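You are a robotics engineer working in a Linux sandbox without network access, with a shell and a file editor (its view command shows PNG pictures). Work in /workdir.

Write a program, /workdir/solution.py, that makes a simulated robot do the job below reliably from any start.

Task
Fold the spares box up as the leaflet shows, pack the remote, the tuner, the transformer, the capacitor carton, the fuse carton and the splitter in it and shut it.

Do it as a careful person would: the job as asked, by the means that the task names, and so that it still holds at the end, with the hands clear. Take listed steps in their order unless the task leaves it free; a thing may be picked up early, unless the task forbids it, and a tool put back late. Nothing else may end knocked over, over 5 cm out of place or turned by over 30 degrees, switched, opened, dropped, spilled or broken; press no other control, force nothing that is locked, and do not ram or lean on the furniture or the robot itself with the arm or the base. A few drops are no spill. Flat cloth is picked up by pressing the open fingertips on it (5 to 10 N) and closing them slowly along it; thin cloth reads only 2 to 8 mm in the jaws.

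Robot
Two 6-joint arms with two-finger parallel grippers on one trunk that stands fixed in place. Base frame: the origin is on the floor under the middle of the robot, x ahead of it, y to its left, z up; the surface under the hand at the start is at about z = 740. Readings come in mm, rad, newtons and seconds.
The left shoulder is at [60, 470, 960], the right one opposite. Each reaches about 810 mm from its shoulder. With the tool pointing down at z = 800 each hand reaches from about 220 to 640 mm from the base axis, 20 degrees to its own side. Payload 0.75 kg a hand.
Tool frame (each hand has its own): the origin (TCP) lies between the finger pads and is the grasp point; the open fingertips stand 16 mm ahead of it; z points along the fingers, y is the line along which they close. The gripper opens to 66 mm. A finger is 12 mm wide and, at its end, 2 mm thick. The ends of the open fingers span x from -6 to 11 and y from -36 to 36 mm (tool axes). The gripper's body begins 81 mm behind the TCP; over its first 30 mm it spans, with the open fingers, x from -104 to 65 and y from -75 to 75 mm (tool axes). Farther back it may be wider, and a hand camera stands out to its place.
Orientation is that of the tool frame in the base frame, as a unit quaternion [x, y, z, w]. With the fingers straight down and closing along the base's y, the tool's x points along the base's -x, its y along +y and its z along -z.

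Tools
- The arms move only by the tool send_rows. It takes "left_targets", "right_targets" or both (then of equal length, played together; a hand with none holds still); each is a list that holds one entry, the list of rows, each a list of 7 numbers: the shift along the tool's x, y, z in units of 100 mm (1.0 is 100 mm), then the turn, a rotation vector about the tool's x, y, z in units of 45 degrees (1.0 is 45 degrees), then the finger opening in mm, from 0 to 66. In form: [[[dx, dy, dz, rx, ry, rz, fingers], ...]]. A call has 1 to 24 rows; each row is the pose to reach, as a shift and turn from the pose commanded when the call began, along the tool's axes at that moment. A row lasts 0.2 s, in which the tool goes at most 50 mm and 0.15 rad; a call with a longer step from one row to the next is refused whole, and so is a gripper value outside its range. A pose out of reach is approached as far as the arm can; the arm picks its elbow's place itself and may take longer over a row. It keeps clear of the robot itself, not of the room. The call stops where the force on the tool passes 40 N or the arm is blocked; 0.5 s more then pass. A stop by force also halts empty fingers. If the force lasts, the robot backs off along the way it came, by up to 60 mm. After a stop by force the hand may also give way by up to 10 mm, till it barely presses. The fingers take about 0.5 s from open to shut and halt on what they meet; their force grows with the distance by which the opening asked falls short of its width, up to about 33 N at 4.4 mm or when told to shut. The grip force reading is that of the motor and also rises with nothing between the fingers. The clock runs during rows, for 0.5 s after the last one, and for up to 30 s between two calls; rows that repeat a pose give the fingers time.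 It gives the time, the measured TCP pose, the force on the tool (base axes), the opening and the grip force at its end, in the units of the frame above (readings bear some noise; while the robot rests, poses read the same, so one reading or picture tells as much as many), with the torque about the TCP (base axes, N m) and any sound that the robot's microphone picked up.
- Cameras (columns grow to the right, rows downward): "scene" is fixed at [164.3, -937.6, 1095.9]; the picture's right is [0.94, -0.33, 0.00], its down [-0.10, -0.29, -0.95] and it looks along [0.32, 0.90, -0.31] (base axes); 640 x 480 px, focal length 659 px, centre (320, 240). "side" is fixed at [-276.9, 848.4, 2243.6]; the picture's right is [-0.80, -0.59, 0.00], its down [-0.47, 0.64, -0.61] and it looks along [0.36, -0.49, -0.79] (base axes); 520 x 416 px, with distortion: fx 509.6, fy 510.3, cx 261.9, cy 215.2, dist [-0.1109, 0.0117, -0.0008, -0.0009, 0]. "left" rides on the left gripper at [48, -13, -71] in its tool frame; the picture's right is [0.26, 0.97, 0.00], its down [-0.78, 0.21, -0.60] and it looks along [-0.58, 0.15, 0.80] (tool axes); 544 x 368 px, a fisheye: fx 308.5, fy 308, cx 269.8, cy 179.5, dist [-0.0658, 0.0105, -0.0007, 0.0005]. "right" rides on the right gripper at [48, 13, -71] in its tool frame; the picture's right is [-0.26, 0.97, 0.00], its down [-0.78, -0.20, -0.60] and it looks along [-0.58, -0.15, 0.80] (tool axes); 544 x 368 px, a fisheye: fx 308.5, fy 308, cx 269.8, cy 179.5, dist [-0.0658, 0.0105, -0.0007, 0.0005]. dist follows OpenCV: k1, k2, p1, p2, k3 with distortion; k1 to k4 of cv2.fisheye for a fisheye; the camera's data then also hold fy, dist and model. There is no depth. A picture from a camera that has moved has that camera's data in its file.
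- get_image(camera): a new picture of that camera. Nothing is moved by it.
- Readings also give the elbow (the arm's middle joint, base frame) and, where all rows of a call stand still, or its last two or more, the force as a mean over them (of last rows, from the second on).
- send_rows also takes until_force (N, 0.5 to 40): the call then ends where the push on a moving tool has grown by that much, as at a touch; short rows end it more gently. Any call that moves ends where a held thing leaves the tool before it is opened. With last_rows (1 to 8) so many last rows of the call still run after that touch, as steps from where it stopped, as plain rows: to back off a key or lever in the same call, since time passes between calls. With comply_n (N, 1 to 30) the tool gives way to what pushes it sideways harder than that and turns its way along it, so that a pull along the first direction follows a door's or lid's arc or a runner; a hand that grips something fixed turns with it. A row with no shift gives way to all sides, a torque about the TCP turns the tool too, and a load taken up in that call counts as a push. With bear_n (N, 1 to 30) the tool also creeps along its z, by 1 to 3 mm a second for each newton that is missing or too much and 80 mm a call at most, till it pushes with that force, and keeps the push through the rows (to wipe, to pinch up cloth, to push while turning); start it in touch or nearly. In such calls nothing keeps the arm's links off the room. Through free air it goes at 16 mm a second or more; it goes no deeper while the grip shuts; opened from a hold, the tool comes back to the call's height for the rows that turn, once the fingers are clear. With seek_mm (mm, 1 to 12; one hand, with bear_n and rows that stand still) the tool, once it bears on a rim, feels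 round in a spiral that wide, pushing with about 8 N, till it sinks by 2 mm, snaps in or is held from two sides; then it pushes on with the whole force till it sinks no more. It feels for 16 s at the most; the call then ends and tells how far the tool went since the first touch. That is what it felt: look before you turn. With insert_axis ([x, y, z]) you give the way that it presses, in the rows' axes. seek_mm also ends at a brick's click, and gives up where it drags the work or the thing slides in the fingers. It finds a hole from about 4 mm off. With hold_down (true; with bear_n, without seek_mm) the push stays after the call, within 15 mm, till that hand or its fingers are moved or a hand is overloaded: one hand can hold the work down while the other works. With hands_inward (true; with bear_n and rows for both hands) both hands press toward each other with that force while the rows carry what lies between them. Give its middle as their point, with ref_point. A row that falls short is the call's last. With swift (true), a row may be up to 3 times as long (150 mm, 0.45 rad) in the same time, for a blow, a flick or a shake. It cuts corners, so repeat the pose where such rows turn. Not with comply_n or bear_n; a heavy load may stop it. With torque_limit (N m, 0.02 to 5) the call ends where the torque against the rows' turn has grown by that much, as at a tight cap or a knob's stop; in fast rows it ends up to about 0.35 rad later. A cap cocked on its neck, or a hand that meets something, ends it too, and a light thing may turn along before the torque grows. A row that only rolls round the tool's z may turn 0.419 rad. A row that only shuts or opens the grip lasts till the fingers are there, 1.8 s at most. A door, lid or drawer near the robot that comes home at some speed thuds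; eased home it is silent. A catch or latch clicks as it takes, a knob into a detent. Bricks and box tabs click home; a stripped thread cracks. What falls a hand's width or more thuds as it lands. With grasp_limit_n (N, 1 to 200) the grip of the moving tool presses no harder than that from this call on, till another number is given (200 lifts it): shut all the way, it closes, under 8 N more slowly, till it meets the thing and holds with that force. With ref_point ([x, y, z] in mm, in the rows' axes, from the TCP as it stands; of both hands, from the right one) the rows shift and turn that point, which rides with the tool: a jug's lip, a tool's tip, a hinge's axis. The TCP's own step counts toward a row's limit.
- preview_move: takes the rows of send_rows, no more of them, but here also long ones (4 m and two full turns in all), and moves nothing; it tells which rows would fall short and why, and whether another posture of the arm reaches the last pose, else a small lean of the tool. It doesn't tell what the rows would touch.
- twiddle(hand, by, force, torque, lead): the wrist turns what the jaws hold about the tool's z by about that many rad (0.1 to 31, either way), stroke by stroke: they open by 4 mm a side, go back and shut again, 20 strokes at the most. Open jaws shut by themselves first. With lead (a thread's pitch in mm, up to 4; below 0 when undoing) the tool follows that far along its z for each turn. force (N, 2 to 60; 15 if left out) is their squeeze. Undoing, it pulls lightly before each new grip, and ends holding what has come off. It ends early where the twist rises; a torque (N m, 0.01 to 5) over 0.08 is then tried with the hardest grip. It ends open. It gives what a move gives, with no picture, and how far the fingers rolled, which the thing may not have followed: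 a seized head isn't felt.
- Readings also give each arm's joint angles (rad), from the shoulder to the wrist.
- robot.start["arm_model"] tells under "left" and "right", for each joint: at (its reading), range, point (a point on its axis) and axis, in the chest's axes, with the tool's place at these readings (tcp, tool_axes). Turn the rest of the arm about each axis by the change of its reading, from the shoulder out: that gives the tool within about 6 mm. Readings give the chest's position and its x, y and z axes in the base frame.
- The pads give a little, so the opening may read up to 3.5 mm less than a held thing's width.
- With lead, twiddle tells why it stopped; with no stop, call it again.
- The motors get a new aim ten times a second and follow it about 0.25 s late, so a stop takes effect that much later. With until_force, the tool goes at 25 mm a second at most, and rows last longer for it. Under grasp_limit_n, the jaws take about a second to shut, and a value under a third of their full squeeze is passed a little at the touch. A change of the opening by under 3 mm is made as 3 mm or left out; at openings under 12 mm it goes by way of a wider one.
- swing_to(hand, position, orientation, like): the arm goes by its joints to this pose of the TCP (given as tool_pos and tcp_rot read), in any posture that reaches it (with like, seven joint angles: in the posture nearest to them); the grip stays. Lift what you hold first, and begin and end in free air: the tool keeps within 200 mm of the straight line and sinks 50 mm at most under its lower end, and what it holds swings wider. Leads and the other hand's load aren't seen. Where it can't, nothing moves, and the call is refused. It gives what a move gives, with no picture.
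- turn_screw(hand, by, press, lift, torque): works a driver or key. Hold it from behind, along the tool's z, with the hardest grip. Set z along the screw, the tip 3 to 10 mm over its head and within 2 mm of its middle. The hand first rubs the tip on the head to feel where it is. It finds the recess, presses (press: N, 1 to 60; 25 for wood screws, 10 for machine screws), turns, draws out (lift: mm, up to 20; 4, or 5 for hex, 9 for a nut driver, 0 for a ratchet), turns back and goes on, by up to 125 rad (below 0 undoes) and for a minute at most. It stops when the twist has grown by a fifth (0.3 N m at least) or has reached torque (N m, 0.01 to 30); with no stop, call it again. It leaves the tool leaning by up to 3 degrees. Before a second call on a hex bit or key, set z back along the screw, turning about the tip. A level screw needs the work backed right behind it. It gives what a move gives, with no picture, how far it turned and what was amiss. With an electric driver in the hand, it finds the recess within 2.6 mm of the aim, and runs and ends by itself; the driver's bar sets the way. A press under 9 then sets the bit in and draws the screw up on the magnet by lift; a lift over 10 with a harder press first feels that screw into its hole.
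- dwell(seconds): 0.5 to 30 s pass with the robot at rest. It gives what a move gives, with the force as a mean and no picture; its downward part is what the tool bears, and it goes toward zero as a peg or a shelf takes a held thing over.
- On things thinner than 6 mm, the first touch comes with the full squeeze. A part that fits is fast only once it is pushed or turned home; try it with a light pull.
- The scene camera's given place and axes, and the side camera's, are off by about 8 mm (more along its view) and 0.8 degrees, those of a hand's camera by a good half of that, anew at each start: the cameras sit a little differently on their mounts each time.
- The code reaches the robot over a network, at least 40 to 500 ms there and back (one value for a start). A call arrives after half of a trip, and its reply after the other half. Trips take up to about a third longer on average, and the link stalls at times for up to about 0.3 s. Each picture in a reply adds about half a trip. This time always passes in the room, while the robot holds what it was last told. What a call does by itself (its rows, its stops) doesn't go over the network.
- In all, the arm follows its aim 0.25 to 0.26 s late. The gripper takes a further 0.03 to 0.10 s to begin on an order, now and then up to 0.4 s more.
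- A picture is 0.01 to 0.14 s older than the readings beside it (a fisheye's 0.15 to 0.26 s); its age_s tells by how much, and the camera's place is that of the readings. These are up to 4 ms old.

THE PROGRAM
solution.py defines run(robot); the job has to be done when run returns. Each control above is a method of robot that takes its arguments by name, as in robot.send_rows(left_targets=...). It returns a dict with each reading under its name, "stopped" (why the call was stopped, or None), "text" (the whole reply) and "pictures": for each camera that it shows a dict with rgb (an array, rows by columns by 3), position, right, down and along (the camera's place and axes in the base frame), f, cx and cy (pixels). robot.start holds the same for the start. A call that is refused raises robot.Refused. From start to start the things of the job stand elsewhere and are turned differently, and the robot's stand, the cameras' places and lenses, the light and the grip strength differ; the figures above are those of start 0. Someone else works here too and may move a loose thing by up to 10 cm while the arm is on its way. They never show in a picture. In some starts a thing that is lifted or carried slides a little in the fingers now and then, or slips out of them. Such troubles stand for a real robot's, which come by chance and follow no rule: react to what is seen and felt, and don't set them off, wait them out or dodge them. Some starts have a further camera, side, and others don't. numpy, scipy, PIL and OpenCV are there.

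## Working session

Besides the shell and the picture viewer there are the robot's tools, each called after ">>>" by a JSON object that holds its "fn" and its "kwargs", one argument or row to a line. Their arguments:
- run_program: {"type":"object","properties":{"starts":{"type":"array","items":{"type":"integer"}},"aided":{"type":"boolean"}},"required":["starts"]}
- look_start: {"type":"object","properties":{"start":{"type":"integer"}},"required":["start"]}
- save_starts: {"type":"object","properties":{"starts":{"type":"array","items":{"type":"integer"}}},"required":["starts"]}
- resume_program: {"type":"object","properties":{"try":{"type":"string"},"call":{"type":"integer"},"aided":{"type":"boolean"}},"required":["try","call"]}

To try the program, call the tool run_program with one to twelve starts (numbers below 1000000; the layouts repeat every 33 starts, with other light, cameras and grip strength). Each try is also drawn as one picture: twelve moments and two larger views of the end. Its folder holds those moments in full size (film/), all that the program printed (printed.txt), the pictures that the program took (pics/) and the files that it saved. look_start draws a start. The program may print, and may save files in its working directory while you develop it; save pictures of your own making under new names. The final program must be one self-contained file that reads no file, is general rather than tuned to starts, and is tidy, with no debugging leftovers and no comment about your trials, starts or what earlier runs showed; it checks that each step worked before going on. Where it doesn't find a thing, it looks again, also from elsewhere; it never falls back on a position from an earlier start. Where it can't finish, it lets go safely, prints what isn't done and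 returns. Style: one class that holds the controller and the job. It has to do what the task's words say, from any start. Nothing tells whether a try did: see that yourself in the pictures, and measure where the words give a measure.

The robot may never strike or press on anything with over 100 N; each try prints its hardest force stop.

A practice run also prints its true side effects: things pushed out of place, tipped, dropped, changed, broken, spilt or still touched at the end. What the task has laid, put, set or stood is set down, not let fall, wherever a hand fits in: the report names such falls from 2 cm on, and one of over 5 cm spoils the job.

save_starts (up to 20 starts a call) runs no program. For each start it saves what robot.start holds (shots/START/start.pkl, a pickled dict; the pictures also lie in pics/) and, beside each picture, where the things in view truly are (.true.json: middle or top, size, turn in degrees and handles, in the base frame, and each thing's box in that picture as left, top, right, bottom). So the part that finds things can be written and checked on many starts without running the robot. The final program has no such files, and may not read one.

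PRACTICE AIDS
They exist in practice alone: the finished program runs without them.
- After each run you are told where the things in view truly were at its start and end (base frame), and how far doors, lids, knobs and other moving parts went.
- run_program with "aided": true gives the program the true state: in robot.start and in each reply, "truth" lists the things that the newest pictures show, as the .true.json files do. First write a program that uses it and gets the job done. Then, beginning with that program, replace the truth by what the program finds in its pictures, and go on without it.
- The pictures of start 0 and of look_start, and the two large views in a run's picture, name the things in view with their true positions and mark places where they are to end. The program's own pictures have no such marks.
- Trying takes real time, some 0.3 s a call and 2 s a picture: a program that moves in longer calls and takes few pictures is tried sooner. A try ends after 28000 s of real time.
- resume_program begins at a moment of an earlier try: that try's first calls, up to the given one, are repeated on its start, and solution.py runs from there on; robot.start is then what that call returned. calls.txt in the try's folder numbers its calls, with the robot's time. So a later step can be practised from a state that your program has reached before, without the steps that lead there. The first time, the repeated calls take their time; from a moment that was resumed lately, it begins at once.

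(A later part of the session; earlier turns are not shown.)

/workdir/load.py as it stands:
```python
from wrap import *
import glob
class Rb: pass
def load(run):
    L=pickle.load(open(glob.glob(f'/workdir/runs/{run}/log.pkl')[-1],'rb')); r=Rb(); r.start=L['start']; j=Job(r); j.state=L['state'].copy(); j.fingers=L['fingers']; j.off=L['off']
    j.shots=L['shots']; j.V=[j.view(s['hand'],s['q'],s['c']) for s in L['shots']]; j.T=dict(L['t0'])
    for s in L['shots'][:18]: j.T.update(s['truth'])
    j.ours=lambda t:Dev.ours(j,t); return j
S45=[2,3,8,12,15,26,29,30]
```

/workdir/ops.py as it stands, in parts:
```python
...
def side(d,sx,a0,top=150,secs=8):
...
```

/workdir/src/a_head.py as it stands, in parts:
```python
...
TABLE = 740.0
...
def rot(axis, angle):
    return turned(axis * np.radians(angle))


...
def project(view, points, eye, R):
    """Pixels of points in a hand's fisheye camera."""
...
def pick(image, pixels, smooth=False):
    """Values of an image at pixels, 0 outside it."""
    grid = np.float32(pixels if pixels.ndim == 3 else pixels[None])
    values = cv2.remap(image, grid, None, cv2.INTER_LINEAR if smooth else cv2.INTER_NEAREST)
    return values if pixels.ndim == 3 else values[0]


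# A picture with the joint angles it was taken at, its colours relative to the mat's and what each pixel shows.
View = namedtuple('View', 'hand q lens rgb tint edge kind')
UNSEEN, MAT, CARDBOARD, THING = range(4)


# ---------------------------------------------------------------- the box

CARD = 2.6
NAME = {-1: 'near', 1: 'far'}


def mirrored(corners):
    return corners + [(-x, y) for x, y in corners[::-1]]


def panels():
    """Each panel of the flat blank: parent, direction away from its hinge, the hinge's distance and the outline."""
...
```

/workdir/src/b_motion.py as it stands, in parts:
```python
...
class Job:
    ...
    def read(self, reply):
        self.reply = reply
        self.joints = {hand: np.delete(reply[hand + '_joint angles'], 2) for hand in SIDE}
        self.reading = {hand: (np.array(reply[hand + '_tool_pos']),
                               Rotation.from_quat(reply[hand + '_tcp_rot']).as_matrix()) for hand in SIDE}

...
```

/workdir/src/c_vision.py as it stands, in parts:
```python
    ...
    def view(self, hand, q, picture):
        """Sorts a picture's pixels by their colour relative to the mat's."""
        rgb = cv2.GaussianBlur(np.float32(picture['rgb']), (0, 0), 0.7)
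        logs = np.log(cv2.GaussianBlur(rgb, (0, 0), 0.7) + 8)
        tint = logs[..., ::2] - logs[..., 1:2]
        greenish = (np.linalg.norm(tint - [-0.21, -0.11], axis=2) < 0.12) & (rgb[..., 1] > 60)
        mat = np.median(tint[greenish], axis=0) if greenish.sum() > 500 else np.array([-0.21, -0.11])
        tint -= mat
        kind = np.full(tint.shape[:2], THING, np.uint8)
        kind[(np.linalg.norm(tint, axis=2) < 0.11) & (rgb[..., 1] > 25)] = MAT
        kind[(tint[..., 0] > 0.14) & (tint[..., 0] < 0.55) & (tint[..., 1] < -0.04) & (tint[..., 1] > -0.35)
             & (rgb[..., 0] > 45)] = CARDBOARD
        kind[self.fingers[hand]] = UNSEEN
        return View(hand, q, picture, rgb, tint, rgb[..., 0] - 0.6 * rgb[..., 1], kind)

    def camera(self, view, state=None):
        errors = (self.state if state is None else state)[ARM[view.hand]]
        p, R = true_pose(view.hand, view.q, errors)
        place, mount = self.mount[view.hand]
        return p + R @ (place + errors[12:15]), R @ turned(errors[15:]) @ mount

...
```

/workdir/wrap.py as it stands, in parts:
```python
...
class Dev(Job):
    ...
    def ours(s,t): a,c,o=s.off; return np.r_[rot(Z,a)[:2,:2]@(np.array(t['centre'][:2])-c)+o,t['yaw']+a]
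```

View /workdir/v/m0.png

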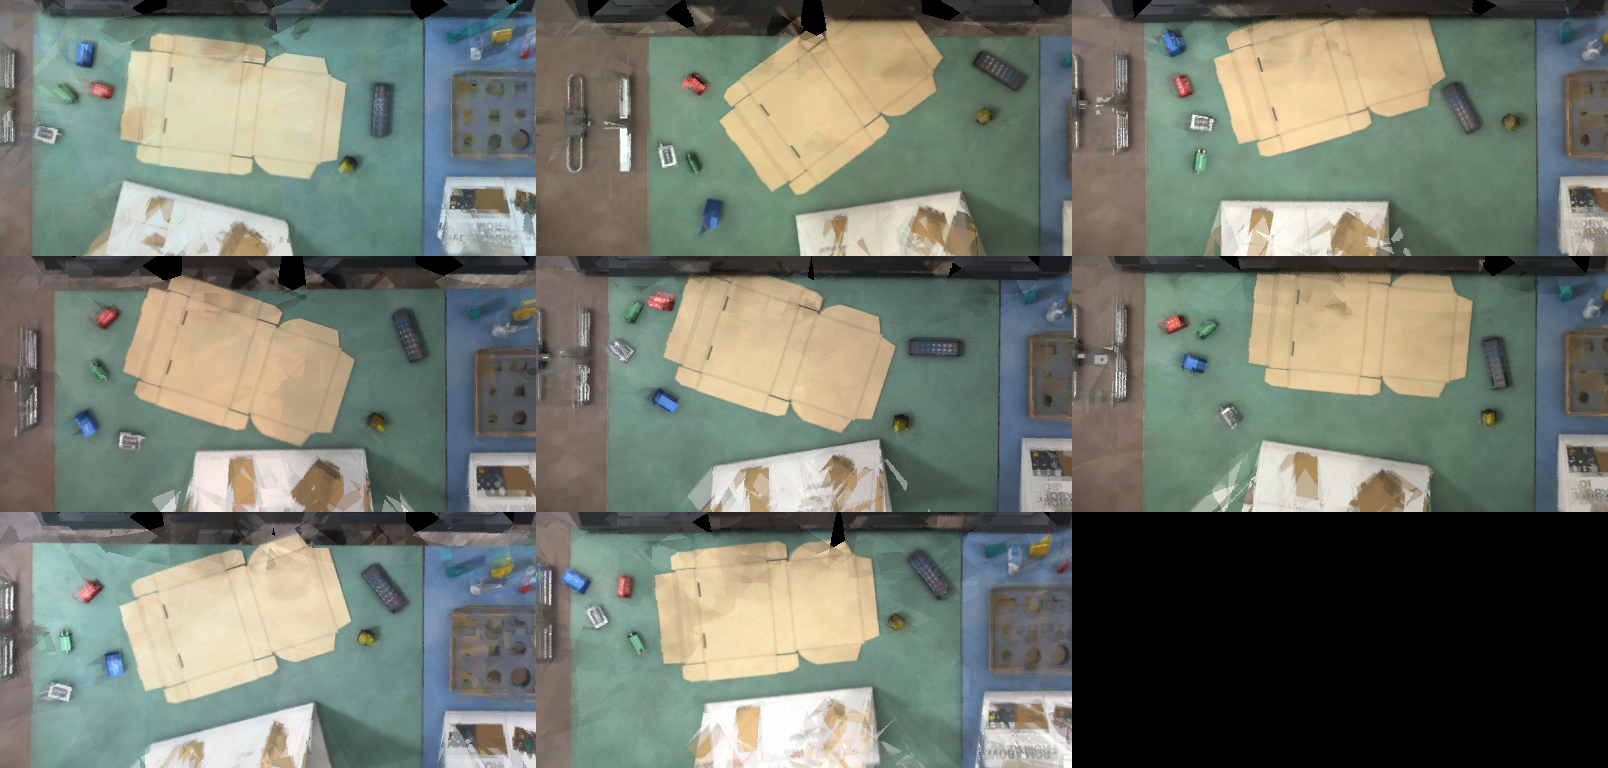

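```bash
cd /workdir && ls runs/043_start0 runs/019_start0; for r in 019 020 029 030 031 032 033 034 035 036 037 039 040 043; do echo "== $r"; f=$(ls runs/${r}_start0/*.py 2>/dev/null); [ -n "$f" ] && tail -n +2 $f | cut -c1-260; done
```

```text
runs/019_start0:
calls.txt
film
film.png
log.pkl
log.txt
pics
printed.txt
solution.py

runs/043_start0:
calls.txt
film
film.png
log.pkl
log.txt
pics
printed.txt
solution.py
== 019
from ops import *
def run(robot):
    d=Dev2(robot)
    try: job(d)
    finally: d.save()
def job(d):
    drag(d,430,-50,0); d.keep()
    plank(d,1,0,8,36); d.keep()
== 020
from ops import *
def run(robot):
    d=Dev2(robot)
    try: job(d)
    finally: d.save()
def job(d):
    plank(d,-1,0,5,42); d.keep()
    side(d,1,9); d.keep()
    side(d,-1,9); d.keep()
== 029
from ops import *
def run(robot):
    d=Dev2(robot)
    try: job(d)
    finally: d.save()
def job(d):
    shift(d,400,-50,4)
    side(d,1,8,152,22); side(d,-1,8,152,22); d.keep()
    for sy in (-1,1):
        for sx in (-1,1): ear(d,sx,sy,148 if sy<0 else 153)
    d.keep(); nudge(d); pitch(d,-1); d.keep(); roll(d); d.keep()
== 030
from ops import *
def run(robot):
    d=Dev2(robot)
    try: job(d)
    finally: d.save()
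def job(d):
    shift(d,400,-50,4)
    side(d,1,8); side(d,-1,8); d.keep()
    if min(d.ang('left side'),d.ang('right side'))<70: return
    for sy in (-1,1):
        for sx in (-1,1): ear(d,sx,sy,148 if sy<0 else 153)
    d.keep(); nudge(d); pitch(d,-1); d.keep(); roll(d); d.keep()
== 031
from ops import *
def run(robot):
    d=Dev2(robot)
    try: job(d)
    finally: d.save()
def job(d):
    for sy in (-1,1):
        for sx in (-1,1): ear(d,sx,sy,150 if sy<0 else 155)
    d.keep(); nudge(d); pitch(d,-1); d.keep(); roll(d); d.keep()
== 032
from ops import *
def run(robot):
    d=Dev2(robot)
    try: job(d)
    finally: d.save()
def job(d):
    roll(d); d.keep()
== 033
from ops import *
def run(robot):
    d=Dev2(robot)
    try: job(d)
    finally: d.save()
def job(d):
    hd=lambda z,F=0:hold(d,'left',0,50,z,F,35); P=lambda ty,g,y=-84,z=11,fz=0:W([0,y,z],Rx(rad(ty))@tool(0),g,[0,0,fz])
    d.run(left=hd(2.6,24),right=P(0,0),hold=2,tag='p')
    for ty in (6,12): d.run(right=P(ty,0),w=.04,hold=3,tag='rot'); d.pic('scene',False)
    d.run(right=P(12,0,fz=12),hold=4,tag='pull'); d.pic('scene',False)
    d.run(right=P(0,26),hold=2); d.run(right=P(-12,26,-80),hold=1); d.run(right=P(-12,0,-82),hold=4,tag='p'); d.pic('scene',False)
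    for ty in (-6,0,6): d.run(right=P(ty,0,-86),w=.04,hold=3,tag='rot'); d.pic('scene',False)
== 034
from ops import *
def run(robot):
    d=Dev2(robot)
    try: job(d)
    finally: d.save()
def job(d):
    hd=lambda z,F=0:hold(d,'left',0,50,z,F,35); P=lambda ty,g,y=-85,z=11,fz=0:W([0,y,z],Rx(rad(ty))@tool(0),g,[0,0,fz])
    d.run(left=hd(2.6,24),right=P(0,0),hold=2,tag='p')
    d.run(right=P(6,0),w=.04,hold=3,tag='rot'); d.pic('scene',False); d.keep()
    for ty in (0,-6): d.run(right=P(ty,0),w=.04,hold=3,tag='rot'); d.pic('scene',False)
    d.run(right=P(0,0,fz=-12),hold=4,tag='push'); d.pic('scene',False)
    d.run(right=P(0,13),hold=4); d.pic('scene',False)
    d.run(right=P(0,40),hold=4); d.pic('scene',False); d.pic('left',False); d.pic('right',False)
    d.run(right=P(0,66,-60,z=80),hold=2); d.pic('left',False); d.pic('right',False)
== 035
from ops import *
def run(robot):
    d=Dev2(robot)
    try: job(d)
    finally: d.save()
def job(d):
    lock(d); d.keep(); pitch(d,1,42); d.keep(); raise_(d); d.keep(); turn(d,360,0); d.keep()
    wing(d,-1); wing(d,1); d.keep(); flap(d); d.keep()
== 036
from ops2 import *
def run(robot):
    d=Dev2(robot)
    try: job(d)
    finally: d.save()
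def job(d):
    raise_(d); d.keep(); wing(d,-1); wing(d,1); d.keep(); flap(d); d.keep()
== 037
from ops2 import *
def run(robot):
    d=Dev2(robot)
    try: job(d)
    finally: d.save()
def job(d):
    flap(d); d.keep(); pack(d); d.keep(); close1(d,(95,110,120,130,140,150,160)); d.keep()
== 039
from ops2 import *
def run(robot):
    d=Dev2(robot)
    try: job(d)
    finally: d.save()
def job(d):
    wing(d,-1,gam=20)
    d.bo=np.array([355,-15,740.]); d.run(right=hold(d,'right',0,-10,F=8),v=6); d.run(right=hold(d,'right',0,-10,F=20),v=6); d.pic('scene')
    wing(d,1); d.keep(); flap(d); d.keep()
== 040
from ops2 import *
def run(robot):
    d=Dev2(robot)
    try: job(d)
    finally: d.save()
def job(d):
    pack(d); d.keep(); close1(d,(110,125,135,150)); d.keep(); tuck(d)
== 043
from ops2 import *
def run(robot):
    d=Dev2(robot)
    try: job(d)
    finally: d.save()
def job(d):
    tuck(d)
```

```bash
cd /workdir && for r in 019 020 ; do echo "== $r"; W=170 ./lg $r | head -48; done; cat leaf2.py | head -30
```

```text
== 019
1 l at [-0.3 228.8 63. ] err [-0.3 -1.2 3. ] F [0.2 0.9 1. ] g 0.0 
1 r at [-0.3 -36.9 59.5] err [-0.3 3.1 -0.5] F [-2.6 -2.4 0.6] g 0.0 
2 l at [-1.4 230.1 19.7] err [-1.4 0.1 4.7] F [-0.4 -0.6 0.4] g 0.0 
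2 r at [-1.5 -38.7 12. ] err [-1.5 1.3 -3. ] F [0.5 0.4 1.7] g 0.0 
3 l at [-2. 231. 2.] err [-2. 1. -0.6] F [-3.5 1.6 12.8] g 0.0 
3 r at [-4. -41.9 2.1] err [-4. -1.9 -0.5] F [-1.9 -2.9 8.6] g 0.0 
4 drag l at [-1.7 231.1 1.5] err [-1.7 1.1 -1.1] F [-3.7 2.4 9.2] g 0.0 
4 drag r at [-7.2 -39.6 1.9] err [-7.2 0.4 -0.7] F [-6.1 -4.2 6.5] g 0.0 
5 l at [1.8 229.5 67.7] err [1.8 -0.5 -2.3] F [-0.8 0.3 -2.4] g 0.0 
5 r at [2.3 -39.8 73.4] err [2.3 0.2 3.4] F [0.3 0.5 -0.9] g 0.0 
6 pic scene box=[424, -49, 742.0],-2,0
KEPT call 6
7 l at [-172.4 0.5 69.6] err [-1.9 0.5 -0.4] F [-1.1 3.5 1.7] g 65.9 
7 r at [137.4 -2.1 73.8] err [0.4 -2.1 3.8] F [-5.3 -1.9 0.9] g 0.0 
8 l at [-173.2 -0. 12.9] err [-2.7 -0. -2.1] F [-0.2 0.8 1.8] g 65.9 
8 r at [137.2 -1.8 18.1] err [0.2 -1.8 3.1] F [-4.2 -2.5 1.5] g 0.0 
9 down l at [-170. 2.5 -0.4] err [-0.5 2.5 -0.4] F [-4. 8.9 9.1] g 65.9 
9 down r at [135.9 -3.2 -0.2] err [-1.1 -3.2 -2.8] F [-7.7 -7.2 21.7] g 0.0 
10 engage l at [-164.6 2.1 -0.7] err [-0.1 2.1 -0.7] F [-11. 6.8 8.4] g 65.9 
11 up l at [-111.5 2. 160.6] err [0.1 2. -4.9] F [-8.8 2.6 1.5] g 65.9 
12 pic scene box=[446, -51, 808.0],-1,34 rs=34 ls=4 bW=10
14 lower l at [-165. -1.7 6.7] err [5.5 -1.7 4.2] F [1.9 -2.1 -2.3] g 65.9 
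15 l at [-168.7 0.7 71.2] err [4.8 0.7 1.2] F [0.5 0.3 -1.6] g 65.9 
15 r at [141. -2. 72.1] err [4. -2. 2.1] F [1.8 0.2 -1.7] g 0.0 
16 pic scene box=[419, -53, 742.0],-2,0 rs=9 ls=1 fW=1
KEPT call 16
== 020
state 30.6.pkl 30.9
17 l at [-133.1 1.1 72.2] err [3.9 1.1 2.2] F [-3.3 3.1 0.2] g 0.0 
17 r at [172.3 0.3 70.9] err [1.8 0.3 0.9] F [-2.1 -1.4 1.3] g 65.9 
18 l at [-132.1 1.8 16.4] err [4.9 1.8 1.4] F [-1.2 0.1 1.8] g 0.0 
18 r at [170.4 0.3 15.3] err [-0.1 0.3 0.3] F [-5.2 -3.1 0.7] g 65.9 
19 down l at [-135.3 4.8 0.9] err [1.7 4.8 -1.7] F [-1.6 8.9 23.2] g 0.0 
19 down r at [169.1 -1.9 -2. ] err [-0.4 -1.9 -2. ] F [-3.9 -4. 6.5] g 65.6 
20 engage r at [166. -2.4 -1.1] err [1.5 -2.4 -1.1] F [8. 1.1 1.5] g 65.9 
21 up r at [92. -0.4 182.8] err [-1.2 -0.4 -5.5] F [6.8 3.4 0.6] g 65.9 
6 pic scene box=[393, -53, 815.0],-2,39 ls=39 rs=24 lbe=1 bW=12 fW=1
24 lower r at [168.6 3. 1.7] err [-1.9 3. -0.8] F [-4.6 -3. 1.9] g 65.9 
25 l at [-134.7 0.1 69.7] err [2.3 0.1 -0.3] F [-0.4 0.1 -1.5] g 0.0 
25 r at [173.9 1.8 70.3] err [0.4 1.8 0.3] F [1.6 0.4 -1.9] g 65.9 
10 pic scene box=[417, -51, 741.0],-3,0 ls=9 rs=13 lbe=1 fW=1
KEPT call 26
27 l at [-0.6 63.1 68.4] err [-0.6 -1.9 -1.6] F [-3.4 2.7 0.7] g 0.0 
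27 r at [171.5 -49.7 68.8] err [0.5 0.3 -1.2] F [5.4 2.9 -1.5] g 65.9 
28 l at [-1.9 62.4 13.1] err [-1.9 -2.6 -1.9] F [-1.4 1.2 0.4] g 0.0 
28 r at [172. -50.6 15.1] err [1. -0.6 0.1] F [-3.7 -2.6 0.9] g 65.9 
29 down l at [-2.2 66.5 1.1] err [-2.2 1.5 -1.5] F [-2.6 3.3 18.6] g 0.0 
29 down r at [172.5 -49.2 0.1] err [1.5 0.8 0.1] F [-3.5 -2.8 2.6] g 65.9 
30 fold r at [88.7 -51.8 28.5] err [3.8 -1.8 4.3] F [6.8 -0.3 4.6] g 65.9 
15 pic scene box=[415, -53, 741.0],-4,0 rs=136 rfe=-3 rbe=-3 lbe=1
17 pic scene box=[415, -53, 741.0],-4,0 rs=136 rfe=-4 rbe=-4 lbe=1
34 back r at [134.8 -49.8 81.1] err [-0.2 0.2 1.1] F [0.4 0.7 -1.4] g 65.9 
35 l at [-0.3 64.8 80.5] err [-0.3 -0.2 0.5] F [-0.5 0.1 -2.1] g 0.0 
20 pic scene box=[410, -47, 741.0],-4,0 rs=81 rfe=-1 rbe=-1 lbe=1 ls=9
KEPT call 36
37 l at [-171.5 47.6 69.7] err [-0.5 -2.4 -0.3] F [2.6 -2.9 -1.7] g 65.9 
37 r at [-1.7 -63.3 67.2] err [-1.7 1.7 -2.8] F [2.4 2. -2.3] g 0.0 
38 l at [-172.6 49.3 16. ] err [-1.6 -0.7 1. ] F [-0.8 -0.6 1.3] g 65.9 
38 r at [-2.9 -63.2 13.4] err [-2.9 1.8 -1.6] F [-1. -1.9 1.8] g 0.0 
39 down l at [-174.2 53.6 -2. ] err [-3.2 3.6 -2. ] F [-1.4 3.4 1.4] g 65.9 
39 down r at [-2.9 -66.1 1.6] err [-2.9 -1.1 -1. ] F [-6.6 -8.4 23.5] g 0.0 
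40 fold l at [-78.3 59.8 17.3] err [6.6 9.8 -6.8] F [-2.7 1.9 1.6] g 65.9 
25 pic scene box=[420, -47, 741.0],-6,0 ls=13 lbe=1 rfe=-1
27 pic scene box=[420, -47, 741.0],-6,0 ls=13 lbe=1 rfe=-1
44 back l at [-133.6 51.2 78.9] err [1.4 1.2 -1.1] F [0.6 0.3 -3.1] g 65.9 
45 r at [1.2 -65.6 80.7] err [1.2 -0.6 0.7] F [-0.1 -0.2 -2.2] g 0.0 
30 pic scene box=[416, -51, 741.0],-7,0 ls=13 lbe=1 rfe=-1 rs=81
KEPT call 46
from cal1 import *
CAMS=pickle.load(open('cams.pkl','rb')); ims=[]
for s in (0,9,20):
    ys,vs=np.meshgrid(np.arange(350,-450,-2.),np.arange(330,-30,-2.))
    def views(x,a,yaw=0,ys=ys,vs=vs):
        P=np.stack([x+vs*np.sin(a)+ys*yaw,ys,740+vs*np.cos(a)],-1); V=[]
        for h,c,p,R in CAMS[s]:
            if R[0,2]<.2: continue
            u=proj(c,P,p,R).astype(np.float32); v=cv2.remap(c['rgb'],u[...,0],u[...,1],cv2.INTER_LINEAR).astype(np.float32); v[v.max(-1)<60]=np.nan; V.append(v)
        return np.array(V)
    from scipy.optimize import minimize
    y0={0:-49,9:5,20:-119}[s]; Y,Vv=np.meshgrid(np.arange(y0+120,y0-120,-4.),np.arange(150,10,-4.))
    def cost(z):
        V=views(z[0],np.radians(z[1]),z[2]/100,Y,Vv)[...,2]; V/=np.nanmean(V,(1,2),keepdims=True); return np.nanmean(np.nanstd(V,0))
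    b=min((cost((x,a,0)),x,a) for x in range(540,720,12) for a in (15,25,35,45)); r=minimize(cost,[b[1],b[2],.5],method='Nelder-Mead'); print(s,r.x,r.fun)
    ims.append(np.nan_to_num(np.nanmedian(views(r.x[0],np.radians(r.x[1]),r.x[2]/100),0))[...,::-1].astype(np.uint8))
cv2.imwrite('v/m.png',np.hstack(ims))
```

```bash
cd /workdir && cat > t_map2.py <<'E'
from load import *
CELL=5
GRID = np.stack(np.meshgrid(np.arange(100, 760, CELL), np.arange(-760, 700, CELL), [TABLE], indexing='ij'), -1)[:, :, 0]
def shares(self, views, grid):
    kinds = np.array([pick(view.kind, project(view, grid, *self.camera(view))) for view in views])
    seen = np.maximum((kinds != UNSEEN).sum(0), 1)
    return [(kinds == kind).sum(0) / seen for kind in range(4)]
ims=[]
for s in S45:
    j=load(f'045_start{s}'); V=j.V[:18]
    u,m,c,t=shares(j,V,GRID); t2=shares(j,V,GRID+[0,0,12])[3]
    im=np.uint8(np.dstack([t,m,c])*255); im2=np.uint8(np.dstack([t2,t2>.7,t2>.85])*255)
    ims.append(cv2.resize(np.vstack([im,im2]),None,fx=1.5,fy=1.5,interpolation=cv2.INTER_NEAREST))
cv2.imwrite('v/m.png',np.vstack([np.hstack(ims[i:i+4]) for i in (0,4)]))
E
python t_map2.py
```

```text
(no output)
```

View /workdir/v/m.png

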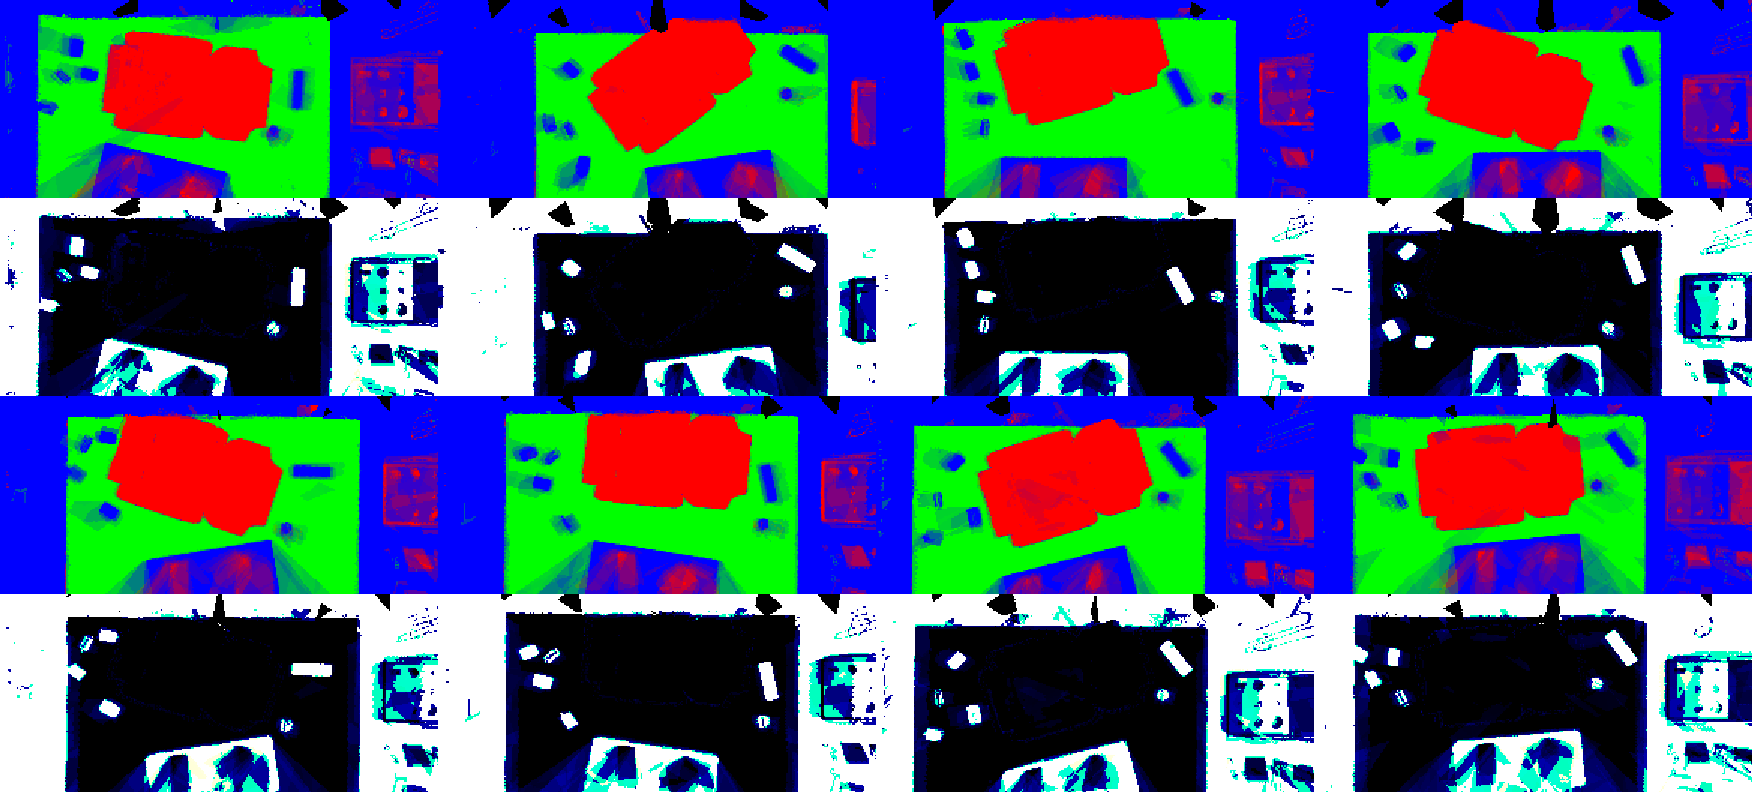

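```bash
cd /workdir && cat > t_col.py <<'E'
from load import *
N=['remote','transformer','tuner','capacitor carton','fuse carton','splitter']
COL=[(255,0,255),(0,255,255),(200,200,200),(255,80,0),(0,0,255),(0,255,0)]
im=np.zeros((700,1400,3),np.uint8)
for s in S45:
    j=load(f'045_start{s}')
    for k,col in zip(N,COL):
        t=j.T[k]; x,y,yaw=j.ours(t); L,W,H=t['size']
        g=np.stack(np.meshgrid(np.arange(-.3,.31,.1)*L,np.arange(-.3,.31,.1)*W,[H]),-1).reshape(-1,3)@rot(Z,yaw).T+[x,y,740]
        A=[]
        for v in j.V[:18]:
            u=project(v,g,*j.camera(v)); ok=pick(v.kind,u)>0
            mat=np.median(v.rgb[v.kind==MAT][:,1]) if (v.kind==MAT).any() else 100
            A.append(np.where(ok[:,None],np.c_[pick(v.tint,u),np.log(pick(v.rgb,u).mean(1)+8)-np.log(mat+8)],np.nan))
        A=np.array(A); M=np.nanmedian(A,0)
        for a in M:
            cv2.circle(im,(int(350+a[0]*230),int(350-a[1]*230)),1,col,-1); cv2.circle(im,(int(1050+a[0]*230),int(350-a[2]*230)),1,col,-1)
        if s in (2,29): print(s,k,(np.median(M,0)*100).round(),np.isfinite(A[:,0,0]).sum())
cv2.circle(im,(350,350),25,(255,255,255),1)
cv2.imwrite('v/m.png',im)
E
python t_col.py 2>&1 | grep -v -i warn
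```

```text
2 remote [ 15.  14. -47.] 11
2 transformer [ 18.  -1. -16.] 8
2 tuner [19. 10. 16.] 3
2 capacitor carton [-3. 30. 21.] 6
2 fuse carton [52.  7. 19.] 8
2 splitter [-11.  -8.   7.] 6
29 remote [ 18.  15. -40.] 4
29 transformer [ 20.   2. -11.] 10
29 tuner [20.  7. 12.] 5
29 capacitor carton [ 0. 20. 17.] 5
29 fuse carton [49.  5. 20.] 6
29 splitter [-7. -7.  7.] 5
```

View /workdir/v/m.png

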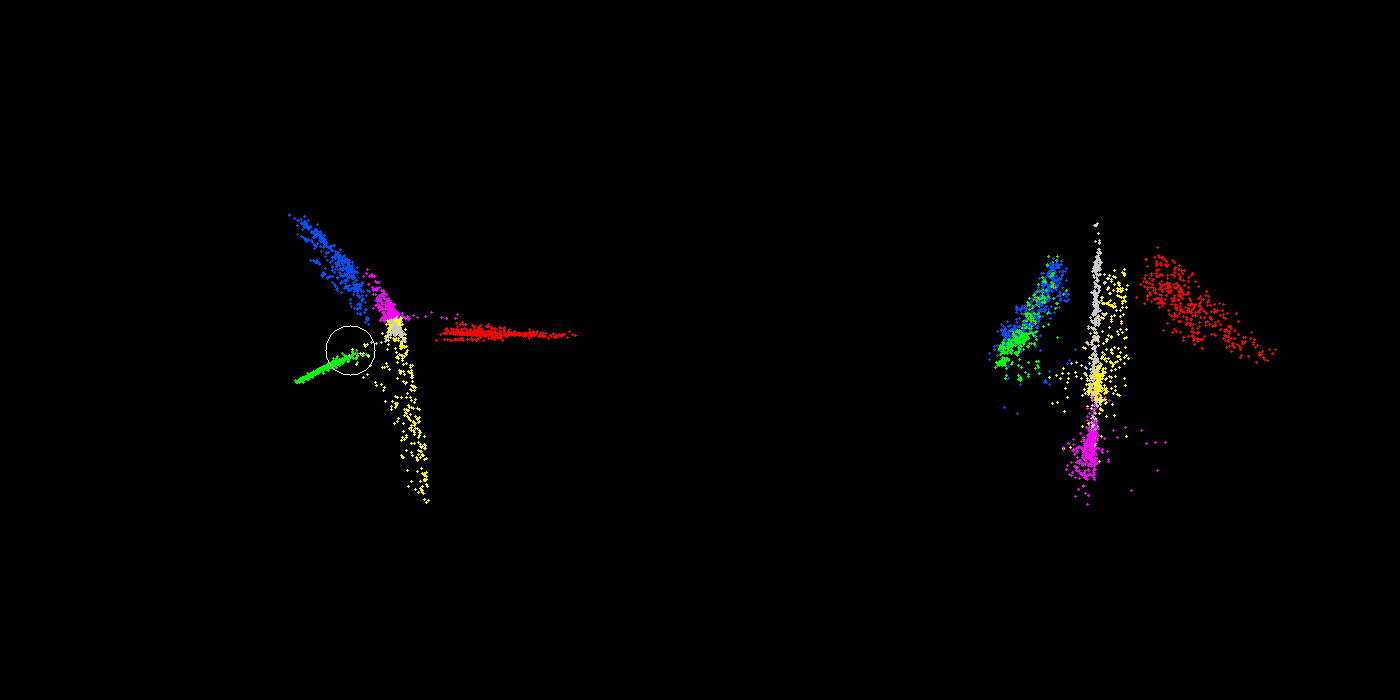

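```bash
cd /workdir
python - <<'E'
import re
p='/workdir/src/c_vision.py'; s=open(p).read()
old=s[s.index("        logs = np.log("):s.index("        kind = np.full(")]
new='''        red, green, blue = cv2.split(np.log(cv2.GaussianBlur(rgb, (0, 0), 0.7) + 8))
        tint = np.dstack([red - green, blue - green, (red + green + blue) / 6])
        greenish = (np.linalg.norm(tint[..., :2] - MAT_TINT[:2], axis=2) < 0.12) & (rgb[..., 1] > 60)
        tint -= np.median(tint[greenish], axis=0) if greenish.sum() > 500 else MAT_TINT
'''
s=s.replace(old,new).replace("kind[(np.linalg.norm(tint, axis=2) < 0.11)","kind[(np.linalg.norm(tint[..., :2], axis=2) < 0.11)")
open(p,'w').write(s)
p='/workdir/src/a_head.py'; s=open(p).read()
s=s.replace('''# A picture with the joint angles it was taken at, its colours relative to the mat's and what each pixel shows.
''','''def grid(xs, ys):
    """Points on the mat, x along the rows and y along the columns."""
    return np.stack(np.meshgrid(xs, ys, [TABLE], indexing='ij'), -1)[:, :, 0]


def within(points, x, y, turn, length, width):
    """Whether points lie over a rectangle."""
    return (abs(((points - [x, y, 0]) @ rot(Z, turn))[..., :2]) <= [length / 2, width / 2]).all(-1)


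# A picture with the joint angles it was taken at, its redness, blueness and brightness relative to the mat's, an
# image in which card stands out against mat, and what each pixel shows.
''').replace("UNSEEN, MAT, CARDBOARD, THING = range(4)\n","""UNSEEN, MAT, CARDBOARD, THING = range(4)
MAT_TINT = np.array([-0.21, -0.11, 2.45])
CELL = 4
BENCH = grid(np.arange(100, 760, CELL), np.arange(-760, 700, CELL))

# The spares in the order of packing: size of the body, tint, and place in the box.
Spare = namedtuple('Spare', 'length width height tint place')
SPARES = {'remote': Spare(130, 42, 18, (0.16, 0.14, -0.22), (0, 57)),
          'tuner': Spare(54, 38, 17, (0.2, 0.09, 0.08), (66, 1)),
          'transformer': Spare(40, 34, 30, (0.22, -0.15, -0.06), (-72, 1)),
          'capacitor carton': Spare(55, 36, 30, (-0.03, 0.3, 0.08), (-8, 1)),
          'fuse carton': Spare(50, 30, 22, (0.55, 0.07, 0.1), (-35, -45)),
          'splitter': Spare(52, 26, 20, (-0.05, -0.04, 0.03), (35, -45))}
""")
open(p,'w').write(s)
E
cat > src/d_map.py <<'E'

    # ------------------------------------------------------------ seeing the bench and the spares

    def seen(self, views, points):
        """For each point, the shares of the views that show mat and a thing there, and its mean tint."""
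        kinds, tint = [], 0
        for view in views:
            pixels = project(view, points, *self.camera(view))
            kinds.append(pick(view.kind, pixels))
            tint += pick(view.tint, pixels) * (kinds[-1] != UNSEEN)[..., None]
        count = np.maximum((np.array(kinds) != UNSEEN).sum(0), 1)
        return *((np.array(kinds) == kind).sum(0) / count for kind in (MAT, THING)), tint / count[..., None]

    def chart(self, views):
        """Finds the mat's borders and the leaflet, and from them how high things may stand all over the bench."""
        mat, thing, _ = self.seen(views, BENCH)
        x, y = BENCH[..., 0], BENCH[..., 1]
        mat = cv2.morphologyEx(np.uint8(mat > 0.6), cv2.MORPH_OPEN, np.ones((7, 7))) > 0
        self.near, self.right, self.left = x[mat].min(), y[mat].min(), y[mat].max()
        self.free = (x > self.near) & (y > self.right) & (y < self.left)
        outlines = cv2.findContours(np.uint8((thing > 0.9) & (x > 480) & (y > self.right + 40) & (y < self.left - 40)),
                                    cv2.RETR_EXTERNAL, cv2.CHAIN_APPROX_SIMPLE)[0]
        leaflet = cv2.fillConvexPoly(np.uint8(x * 0), cv2.convexHull(max(outlines, key=cv2.contourArea)), 1) > 0
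        self.free &= ~leaflet
        self.foot = np.where(leaflet, x, np.inf).min(0)
        self.heights = np.max([(x - self.foot) * 1.75, 93 * (x < 178), 92 * (y < self.right - 25),
                               np.maximum(115, (x - 520) * 1.75) * (y > self.left + 45)], axis=0)

    def spot(self, name, views, points):
        """Where among a grid of points a spare lies, as x, y and the direction of its length, or None."""
        spare, step = SPARES[name], points[1, 0, 0] - points[0, 0, 0]
        _, low, _ = self.seen(views, points + 3 * Z)
        _, high, tint = self.seen(views, points + (spare.height - 3) * Z)
        solid = np.float32(np.minimum(low, high) * self.charted(self.free, points)) ** 2
        offsets = grid(*[np.arange(-72, 73, step)] * 2)
        best, pose = -9, None
        for turn in range(-88, 92, 4):
            inside = within(offsets, 0, 0, turn, spare.length, spare.width)
            around = within(offsets, 0, 0, turn, spare.length + 12, spare.width + 12) & ~inside
            colour = cv2.filter2D(np.float32(tint), -1, inside / inside.sum())
            score = (cv2.filter2D(solid, -1, inside / inside.sum() - around / around.sum())
                     - 1.5 * np.linalg.norm(colour - spare.tint, axis=2))
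            if score.max() > best:
                best, pose = score.max(), np.r_[points.reshape(-1, 3)[score.argmax(), :2], turn]
        self.best = best
        return pose

    @staticmethod
    def charted(chart, points):
        """The entries of a chart of the bench under points."""
        return pick(np.float32(chart), (points - BENCH[0, 0])[..., 1::-1] / CELL)
E
./build; cat > t_spot.py <<'E'
from load import *
import time
for s in S45:
    j=load(f'045_start{s}'); V=j.V[:18]; t0=time.time(); j.chart(V)
    print(s,j.near,j.right,j.left,'foot',j.foot.min(),j.foot[(np.array([-200,-100,0,100])+760)//4]); o='';o2=''
    for v,sh in zip(j.V[18:],j.shots[18:]):
        k=sh['tag']; t=j.T[k]; g=j.ours(t); g[2]+=90*(t['size'][0]<t['size'][1])
        def e(p): d=p-g; d[2]=(d[2]+90)%180-90; d[:2]=d[:2]@rot(Z,g[2])[:2,:2]; return '%s %s %.2f '%(k[:3],d.round().astype(int),j.best)
        p=j.spot(k,V,BENCH); o+=e(p)
        o2+=e(j.spot(k,[v],grid(*(np.arange(-120,121,2)+c for c in p[:2]))))
    print('  ',o,'\n  ',o2,'%.1f'%(time.time()-t0))
E
python t_spot.py
```

```text
2 152.0 -636.0 336.0 foot 576.0 [624. 648.  inf  inf]
   rem [ 1 -2 -1] 0.59 tra [4 0 3] 0.31 tun [-10  -1  17] 0.53 cap [ 13  -1 -84] 0.45 fus [ 1  2 -9] 0.46 spl [ 3 -3  1] 0.22  
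   rem [ 1  0 -1] 0.60 tra [ 3 -2 -9] 0.52 tun [-3  3  1] 0.85 cap [-2  5  0] 0.78 fus [-3  1 -1] 0.46 spl [ 0 -3 -3] 0.54  9.5
3 212.0 -436.0 536.0 foot 600.0 [ inf  inf 648. 632.]
   rem [0 3 1] 0.73 tra [ 5  3 19] 0.38 tun [-3  1  6] 0.44 cap [-15   3 -82] 0.40 fus [-14   0  86] 0.35 spl [ 5 -1  1] 0.30  
   rem [ 0  3 -3] 0.75 tra [5 3 7] 0.55 tun [-1  0  2] 0.57 cap [-9 -4 86] 0.40 fus [ 1  0 -2] 0.42 spl [ 5 -1  1] 0.52  10.3
8 160.0 -536.0 436.0 foot 620.0 [620. 624. 624.  inf]
   rem [-1  0  0] 0.61 tra [ 3  2 29] 0.34 tun [-3 -4  1] 0.63 cap [ -5  -1 -28] 0.30 fus [  4   1 -28] 0.36 spl [ 0 -2  5] 0.31  
   rem [-3  1  0] 0.78 tra [ 1  2 29] 0.54 tun [1 1 1] 0.78 cap [ 14  -3 -88] 0.46 fus [-3  0  0] 0.54 spl [ 3 -4 -3] 0.49  9.7
12 204.0 -580.0 392.0 foot 600.0 [608. 604. 604. 600.]
   rem [-2  0 -1] 0.68 tra [ 4 -1 32] 0.35 tun [ 0 -5  9] 0.64 cap [16 -1 65] 0.40 fus [ 12  -3 -89] 0.40 spl [ 5 -2  1] 0.37  
   rem [-2  0 -1] 0.75 tra [ 1  2 40] 0.56 tun [-1 -1  1] 0.75 cap [13 -2 89] 0.45 fus [2 4 3] 0.57 spl [ 1 -2  1] 0.53  9.8
15 168.0 -540.0 436.0 foot 580.0 [ inf 616. 600. 584.]
   rem [ 0 -1  0] 0.65 tra [  3   0 -29] 0.36 tun [ 2  2 15] 0.49 cap [-12   2  73] 0.36 fus [-11   1  89] 0.42 spl [5 0 1] 0.38  
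   rem [ 0 -3  0] 0.74 tra [ 5  0 -9] 0.51 tun [-6 -4 -5] 0.76 cap [-1 -1 -3] 0.42 fus [4 0 1] 0.41 spl [ 6 -4  1] 0.38  9.1
26 156.0 -540.0 436.0 foot 584.0 [588. 600. 616. 632.]
   rem [0 2 0] 0.60 tra [ 2  1 -6] 0.37 tun [ -7   1 -11] 0.46 cap [ 15  -4 -77] 0.35 fus [10 -3 44] 0.39 spl [ 8 -1  1] 0.30  
   rem [0 0 0] 0.78 tra [  0   1 -18] 0.51 tun [-10  -2  -3] 0.78 cap [-5  0  3] 0.37 fus [3 2 0] 0.54 spl [ 4 -2  1] 0.40  9.1
29 200.0 -640.0 336.0 foot 600.0 [660. 636. 612. 720.]
   rem [-2  1  2] 0.71 tra [ 3 -1 25] 0.38 tun [-2  8 12] 0.32 cap [ -4  -2 -10] 0.52 fus [8 2 3] 0.44 spl [ 2 -2 -2] 0.22  
   rem [-2  1  2] 0.79 tra [ 2 -2 25] 0.50 tun [-11   1   0] 0.81 cap [-4 -2 -2] 0.65 fus [ 2  2 -1] 0.68 spl [ 0 -5 -2] 0.43  9.5
30 164.0 -632.0 340.0 foot 560.0 [588. 576. 568. 560.]
   rem [-2  1 -2] 0.70 tra [-2  1 42] 0.38 tun [ -2   3 -17] 0.54 cap [  6   3 -59] 0.54 fus [ 2  5 -2] 0.45 spl [ 1  0 -1] 0.31  
   rem [ 0  0 -2] 0.72 tra [-1 -1 30] 0.55 tun [-9 -2 -1] 0.72 cap [ 10   1 -59] 0.53 fus [-1  0 -2] 0.63 spl [ 2  2 -1] 0.52  8.9
```

```bash
cd /workdir && python - <<'E'
p='/workdir/src/d_map.py'; s=open(p).read()
old=s[s.index("        solid = np.float32"):s.index("    @staticmethod")]
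new='''        solid = np.float32(np.minimum(low, high) * self.charted(self.free, points)) ** 2
        mean_solid, mean_tint = (cv2.GaussianBlur(np.float32(image), (0, 0), 9 / step) for image in (solid, tint))
        likeness = np.minimum(mean_solid, 0.5) - np.linalg.norm(mean_tint - spare.tint, axis=2)
        seed = points.reshape(-1, 3)[likeness.argmax()]
        nearby = np.linalg.norm(points - seed, axis=2) < spare.length / 2
        offsets, fits = grid(*[np.arange(-72, 73, step)] * 2), []
        for turn in range(-90, 90, 3):
            inside = within(offsets, 0, 0, turn, spare.length, spare.width)
            around = within(offsets, 0, 0, turn, spare.length + 12, spare.width + 12) & ~inside
            score = cv2.filter2D(solid, -1, inside / inside.sum() - around / around.sum())[nearby]
            fits.append((score.max(), *points[nearby][score.argmax(), :2], turn))
        self.best = likeness.max(), max(fits)[0]; self.solid = solid
        return np.array(max(fits)[1:])

'''
open(p,'w').write(s.replace(old,new))
E
./build; cat > t_spot.py <<'E'
from load import *
import time
rows=[]
for s in S45:
    j=load(f'045_start{s}'); V=j.V[:18]; t0=time.time(); j.chart(V); o='';o2=''; r=[]
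    for v,sh in zip(j.V[18:],j.shots[18:]):
        k=sh['tag']; t=j.T[k]; g=j.ours(t); g[2]+=90*(t['size'][0]<t['size'][1])
        def e(p): d=p-g; d[2]=(d[2]+90)%180-90; d[:2]=d[:2]@rot(Z,g[2])[:2,:2]; return '%s %s %.2f %.2f '%(k[:3],d.round().astype(int),*j.best)
        p=j.spot(k,V,BENCH); o+=e(p); G=grid(*(np.arange(-120,121,2)+c for c in p[:2]))
        p=j.spot(k,[v],G); o2+=e(p); sp=SPARES[k]
        im=np.uint8(pick(v.rgb,project(v,G+Z*sp.height,*j.camera(v))))[...,::-1]; im2=np.uint8(np.dstack([j.solid*255,within(G,*p,sp.length,sp.width)*128,j.solid*0]))
        r+=[cv2.resize(x[25:-25,25:-25],None,fx=2,fy=2) for x in (im,im2)]
    print(s,o,'\n  ',o2,'%.1f'%(time.time()-t0)); rows.append(np.hstack(r))
cv2.imwrite('v/m.png',np.vstack(rows))
E
python t_spot.py
```

```text
2 rem [-3  2 -3] 0.44 0.73 tra [4 0 3] 0.45 0.43 tun [-10  -1  15] 0.48 0.57 cap [0 1 8] 0.46 0.60 fus [-2 -3  8] 0.49 0.54 spl [-3 -3 -5] 0.28 0.32  
   rem [1 0 0] 0.35 0.91 tra [ 4  0 -3] 0.46 0.64 tun [-3  3  0] 0.45 0.86 cap [-2  5 -1] 0.45 0.81 fus [ 0 -3  2] 0.44 0.70 spl [ 0 -3 -2] 0.46 0.68  4.4
3 rem [ 0  3 -2] 0.49 0.84 tra [  5   3 -29] 0.49 0.51 tun [-3  1  1] 0.47 0.53 cap [-15   3 -83] 0.43 0.55 fus [-14   0  82] 0.45 0.54 spl [ 5 -1  0] 0.39 0.42  
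   rem [ 0  3 -2] 0.47 0.93 tra [5 3 7] 0.49 0.62 tun [-1  0  1] 0.45 0.81 cap [ 2  2 -5] 0.44 0.72 fus [-1  3 -2] 0.48 0.70 spl [ 5 -1  0] 0.47 0.63  4.2
8 rem [-1  0  2] 0.47 0.81 tra [ -1   1 -73] 0.47 0.45 tun [-3 -4 -1] 0.48 0.69 cap [0 1 6] 0.38 0.64 fus [11 -1 82] 0.46 0.55 spl [ 0 -2  6] 0.40 0.45  
   rem [-3  1  2] 0.47 0.92 tra [ 1  2 -1] 0.49 0.68 tun [-1  1  2] 0.48 0.84 cap [5 1 0] 0.46 0.69 fus [ 0 -3  1] 0.49 0.69 spl [ 3 -4 -3] 0.45 0.56  4.6
12 rem [-2  0  0] 0.48 0.84 tra [ 2  3 -6] 0.47 0.49 tun [-4 -5  7] 0.49 0.68 cap [ 3  1 -9] 0.49 0.53 fus [12  3 89] 0.45 0.56 spl [-4 -1  1] 0.42 0.51  
   rem [-2  0  0] 0.49 0.94 tra [1 2 0] 0.50 0.70 tun [-1  1  1] 0.48 0.83 cap [ 1  2 -3] 0.46 0.74 fus [ 0  1 -1] 0.49 0.72 spl [ 1 -2  1] 0.48 0.63  4.5
15 rem [ 0 -1 -1] 0.44 0.82 tra [ 3  0 13] 0.47 0.47 tun [ 2  2 16] 0.49 0.50 cap [-1 -1 -2] 0.44 0.59 fus [-12   5  89] 0.47 0.55 spl [5 0 5] 0.40 0.53  
   rem [ 0 -3 -1] 0.41 0.92 tra [5 0 4] 0.48 0.67 tun [-6 -4 -5] 0.48 0.83 cap [ 0 -2 -5] 0.38 0.76 fus [1 1 2] 0.44 0.72 spl [ 6 -2 -1] 0.39 0.44  4.5
26 rem [0 2 0] 0.46 0.78 tra [ -2   1 -86] 0.49 0.48 tun [ -7   1 -11] 0.48 0.48 cap [1 0 5] 0.44 0.62 fus [11  1 80] 0.46 0.53 spl [ 2 -1 -5] 0.40 0.46  
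   rem [0 0 0] 0.49 0.96 tra [-2 -1  1] 0.48 0.68 tun [-10  -2  -2] 0.47 0.84 cap [-3 -1  2] 0.41 0.74 fus [ 2  0 -1] 0.49 0.70 spl [ 4 -2  7] 0.37 0.43  4.4
29 rem [-2  1  1] 0.49 0.84 tra [ 2  3 27] 0.47 0.46 tun [-6  7 14] 0.48 0.38 cap [ -4  -2 -10] 0.47 0.58 fus [-12   4 -85] 0.47 0.54 spl [-122   40   60] 0.28 0.39  
   rem [-2  1  1] 0.49 0.95 tra [-2  1 -3] 0.49 0.62 tun [-11   1   2] 0.45 0.85 cap [-2 -3 -1] 0.45 0.72 fus [ 2  2 -1] 0.43 0.73 spl [-6 -5 -3] 0.38 0.44  4.3
30 rem [-2  1  1] 0.49 0.86 tra [-2  1 54] 0.48 0.48 tun [-4  0  1] 0.49 0.58 cap [  6   3 -59] 0.44 0.69 fus [-1 -4 -3] 0.48 0.54 spl [3 4 7] 0.43 0.42  
   rem [0 0 1] 0.47 0.94 tra [-2  1 -6] 0.49 0.67 tun [-9 -2 -2] 0.48 0.83 cap [ 7  2 -2] 0.44 0.72 fus [ 1 -2 -3] 0.50 0.71 spl [2 2 1] 0.45 0.65  4.1
```

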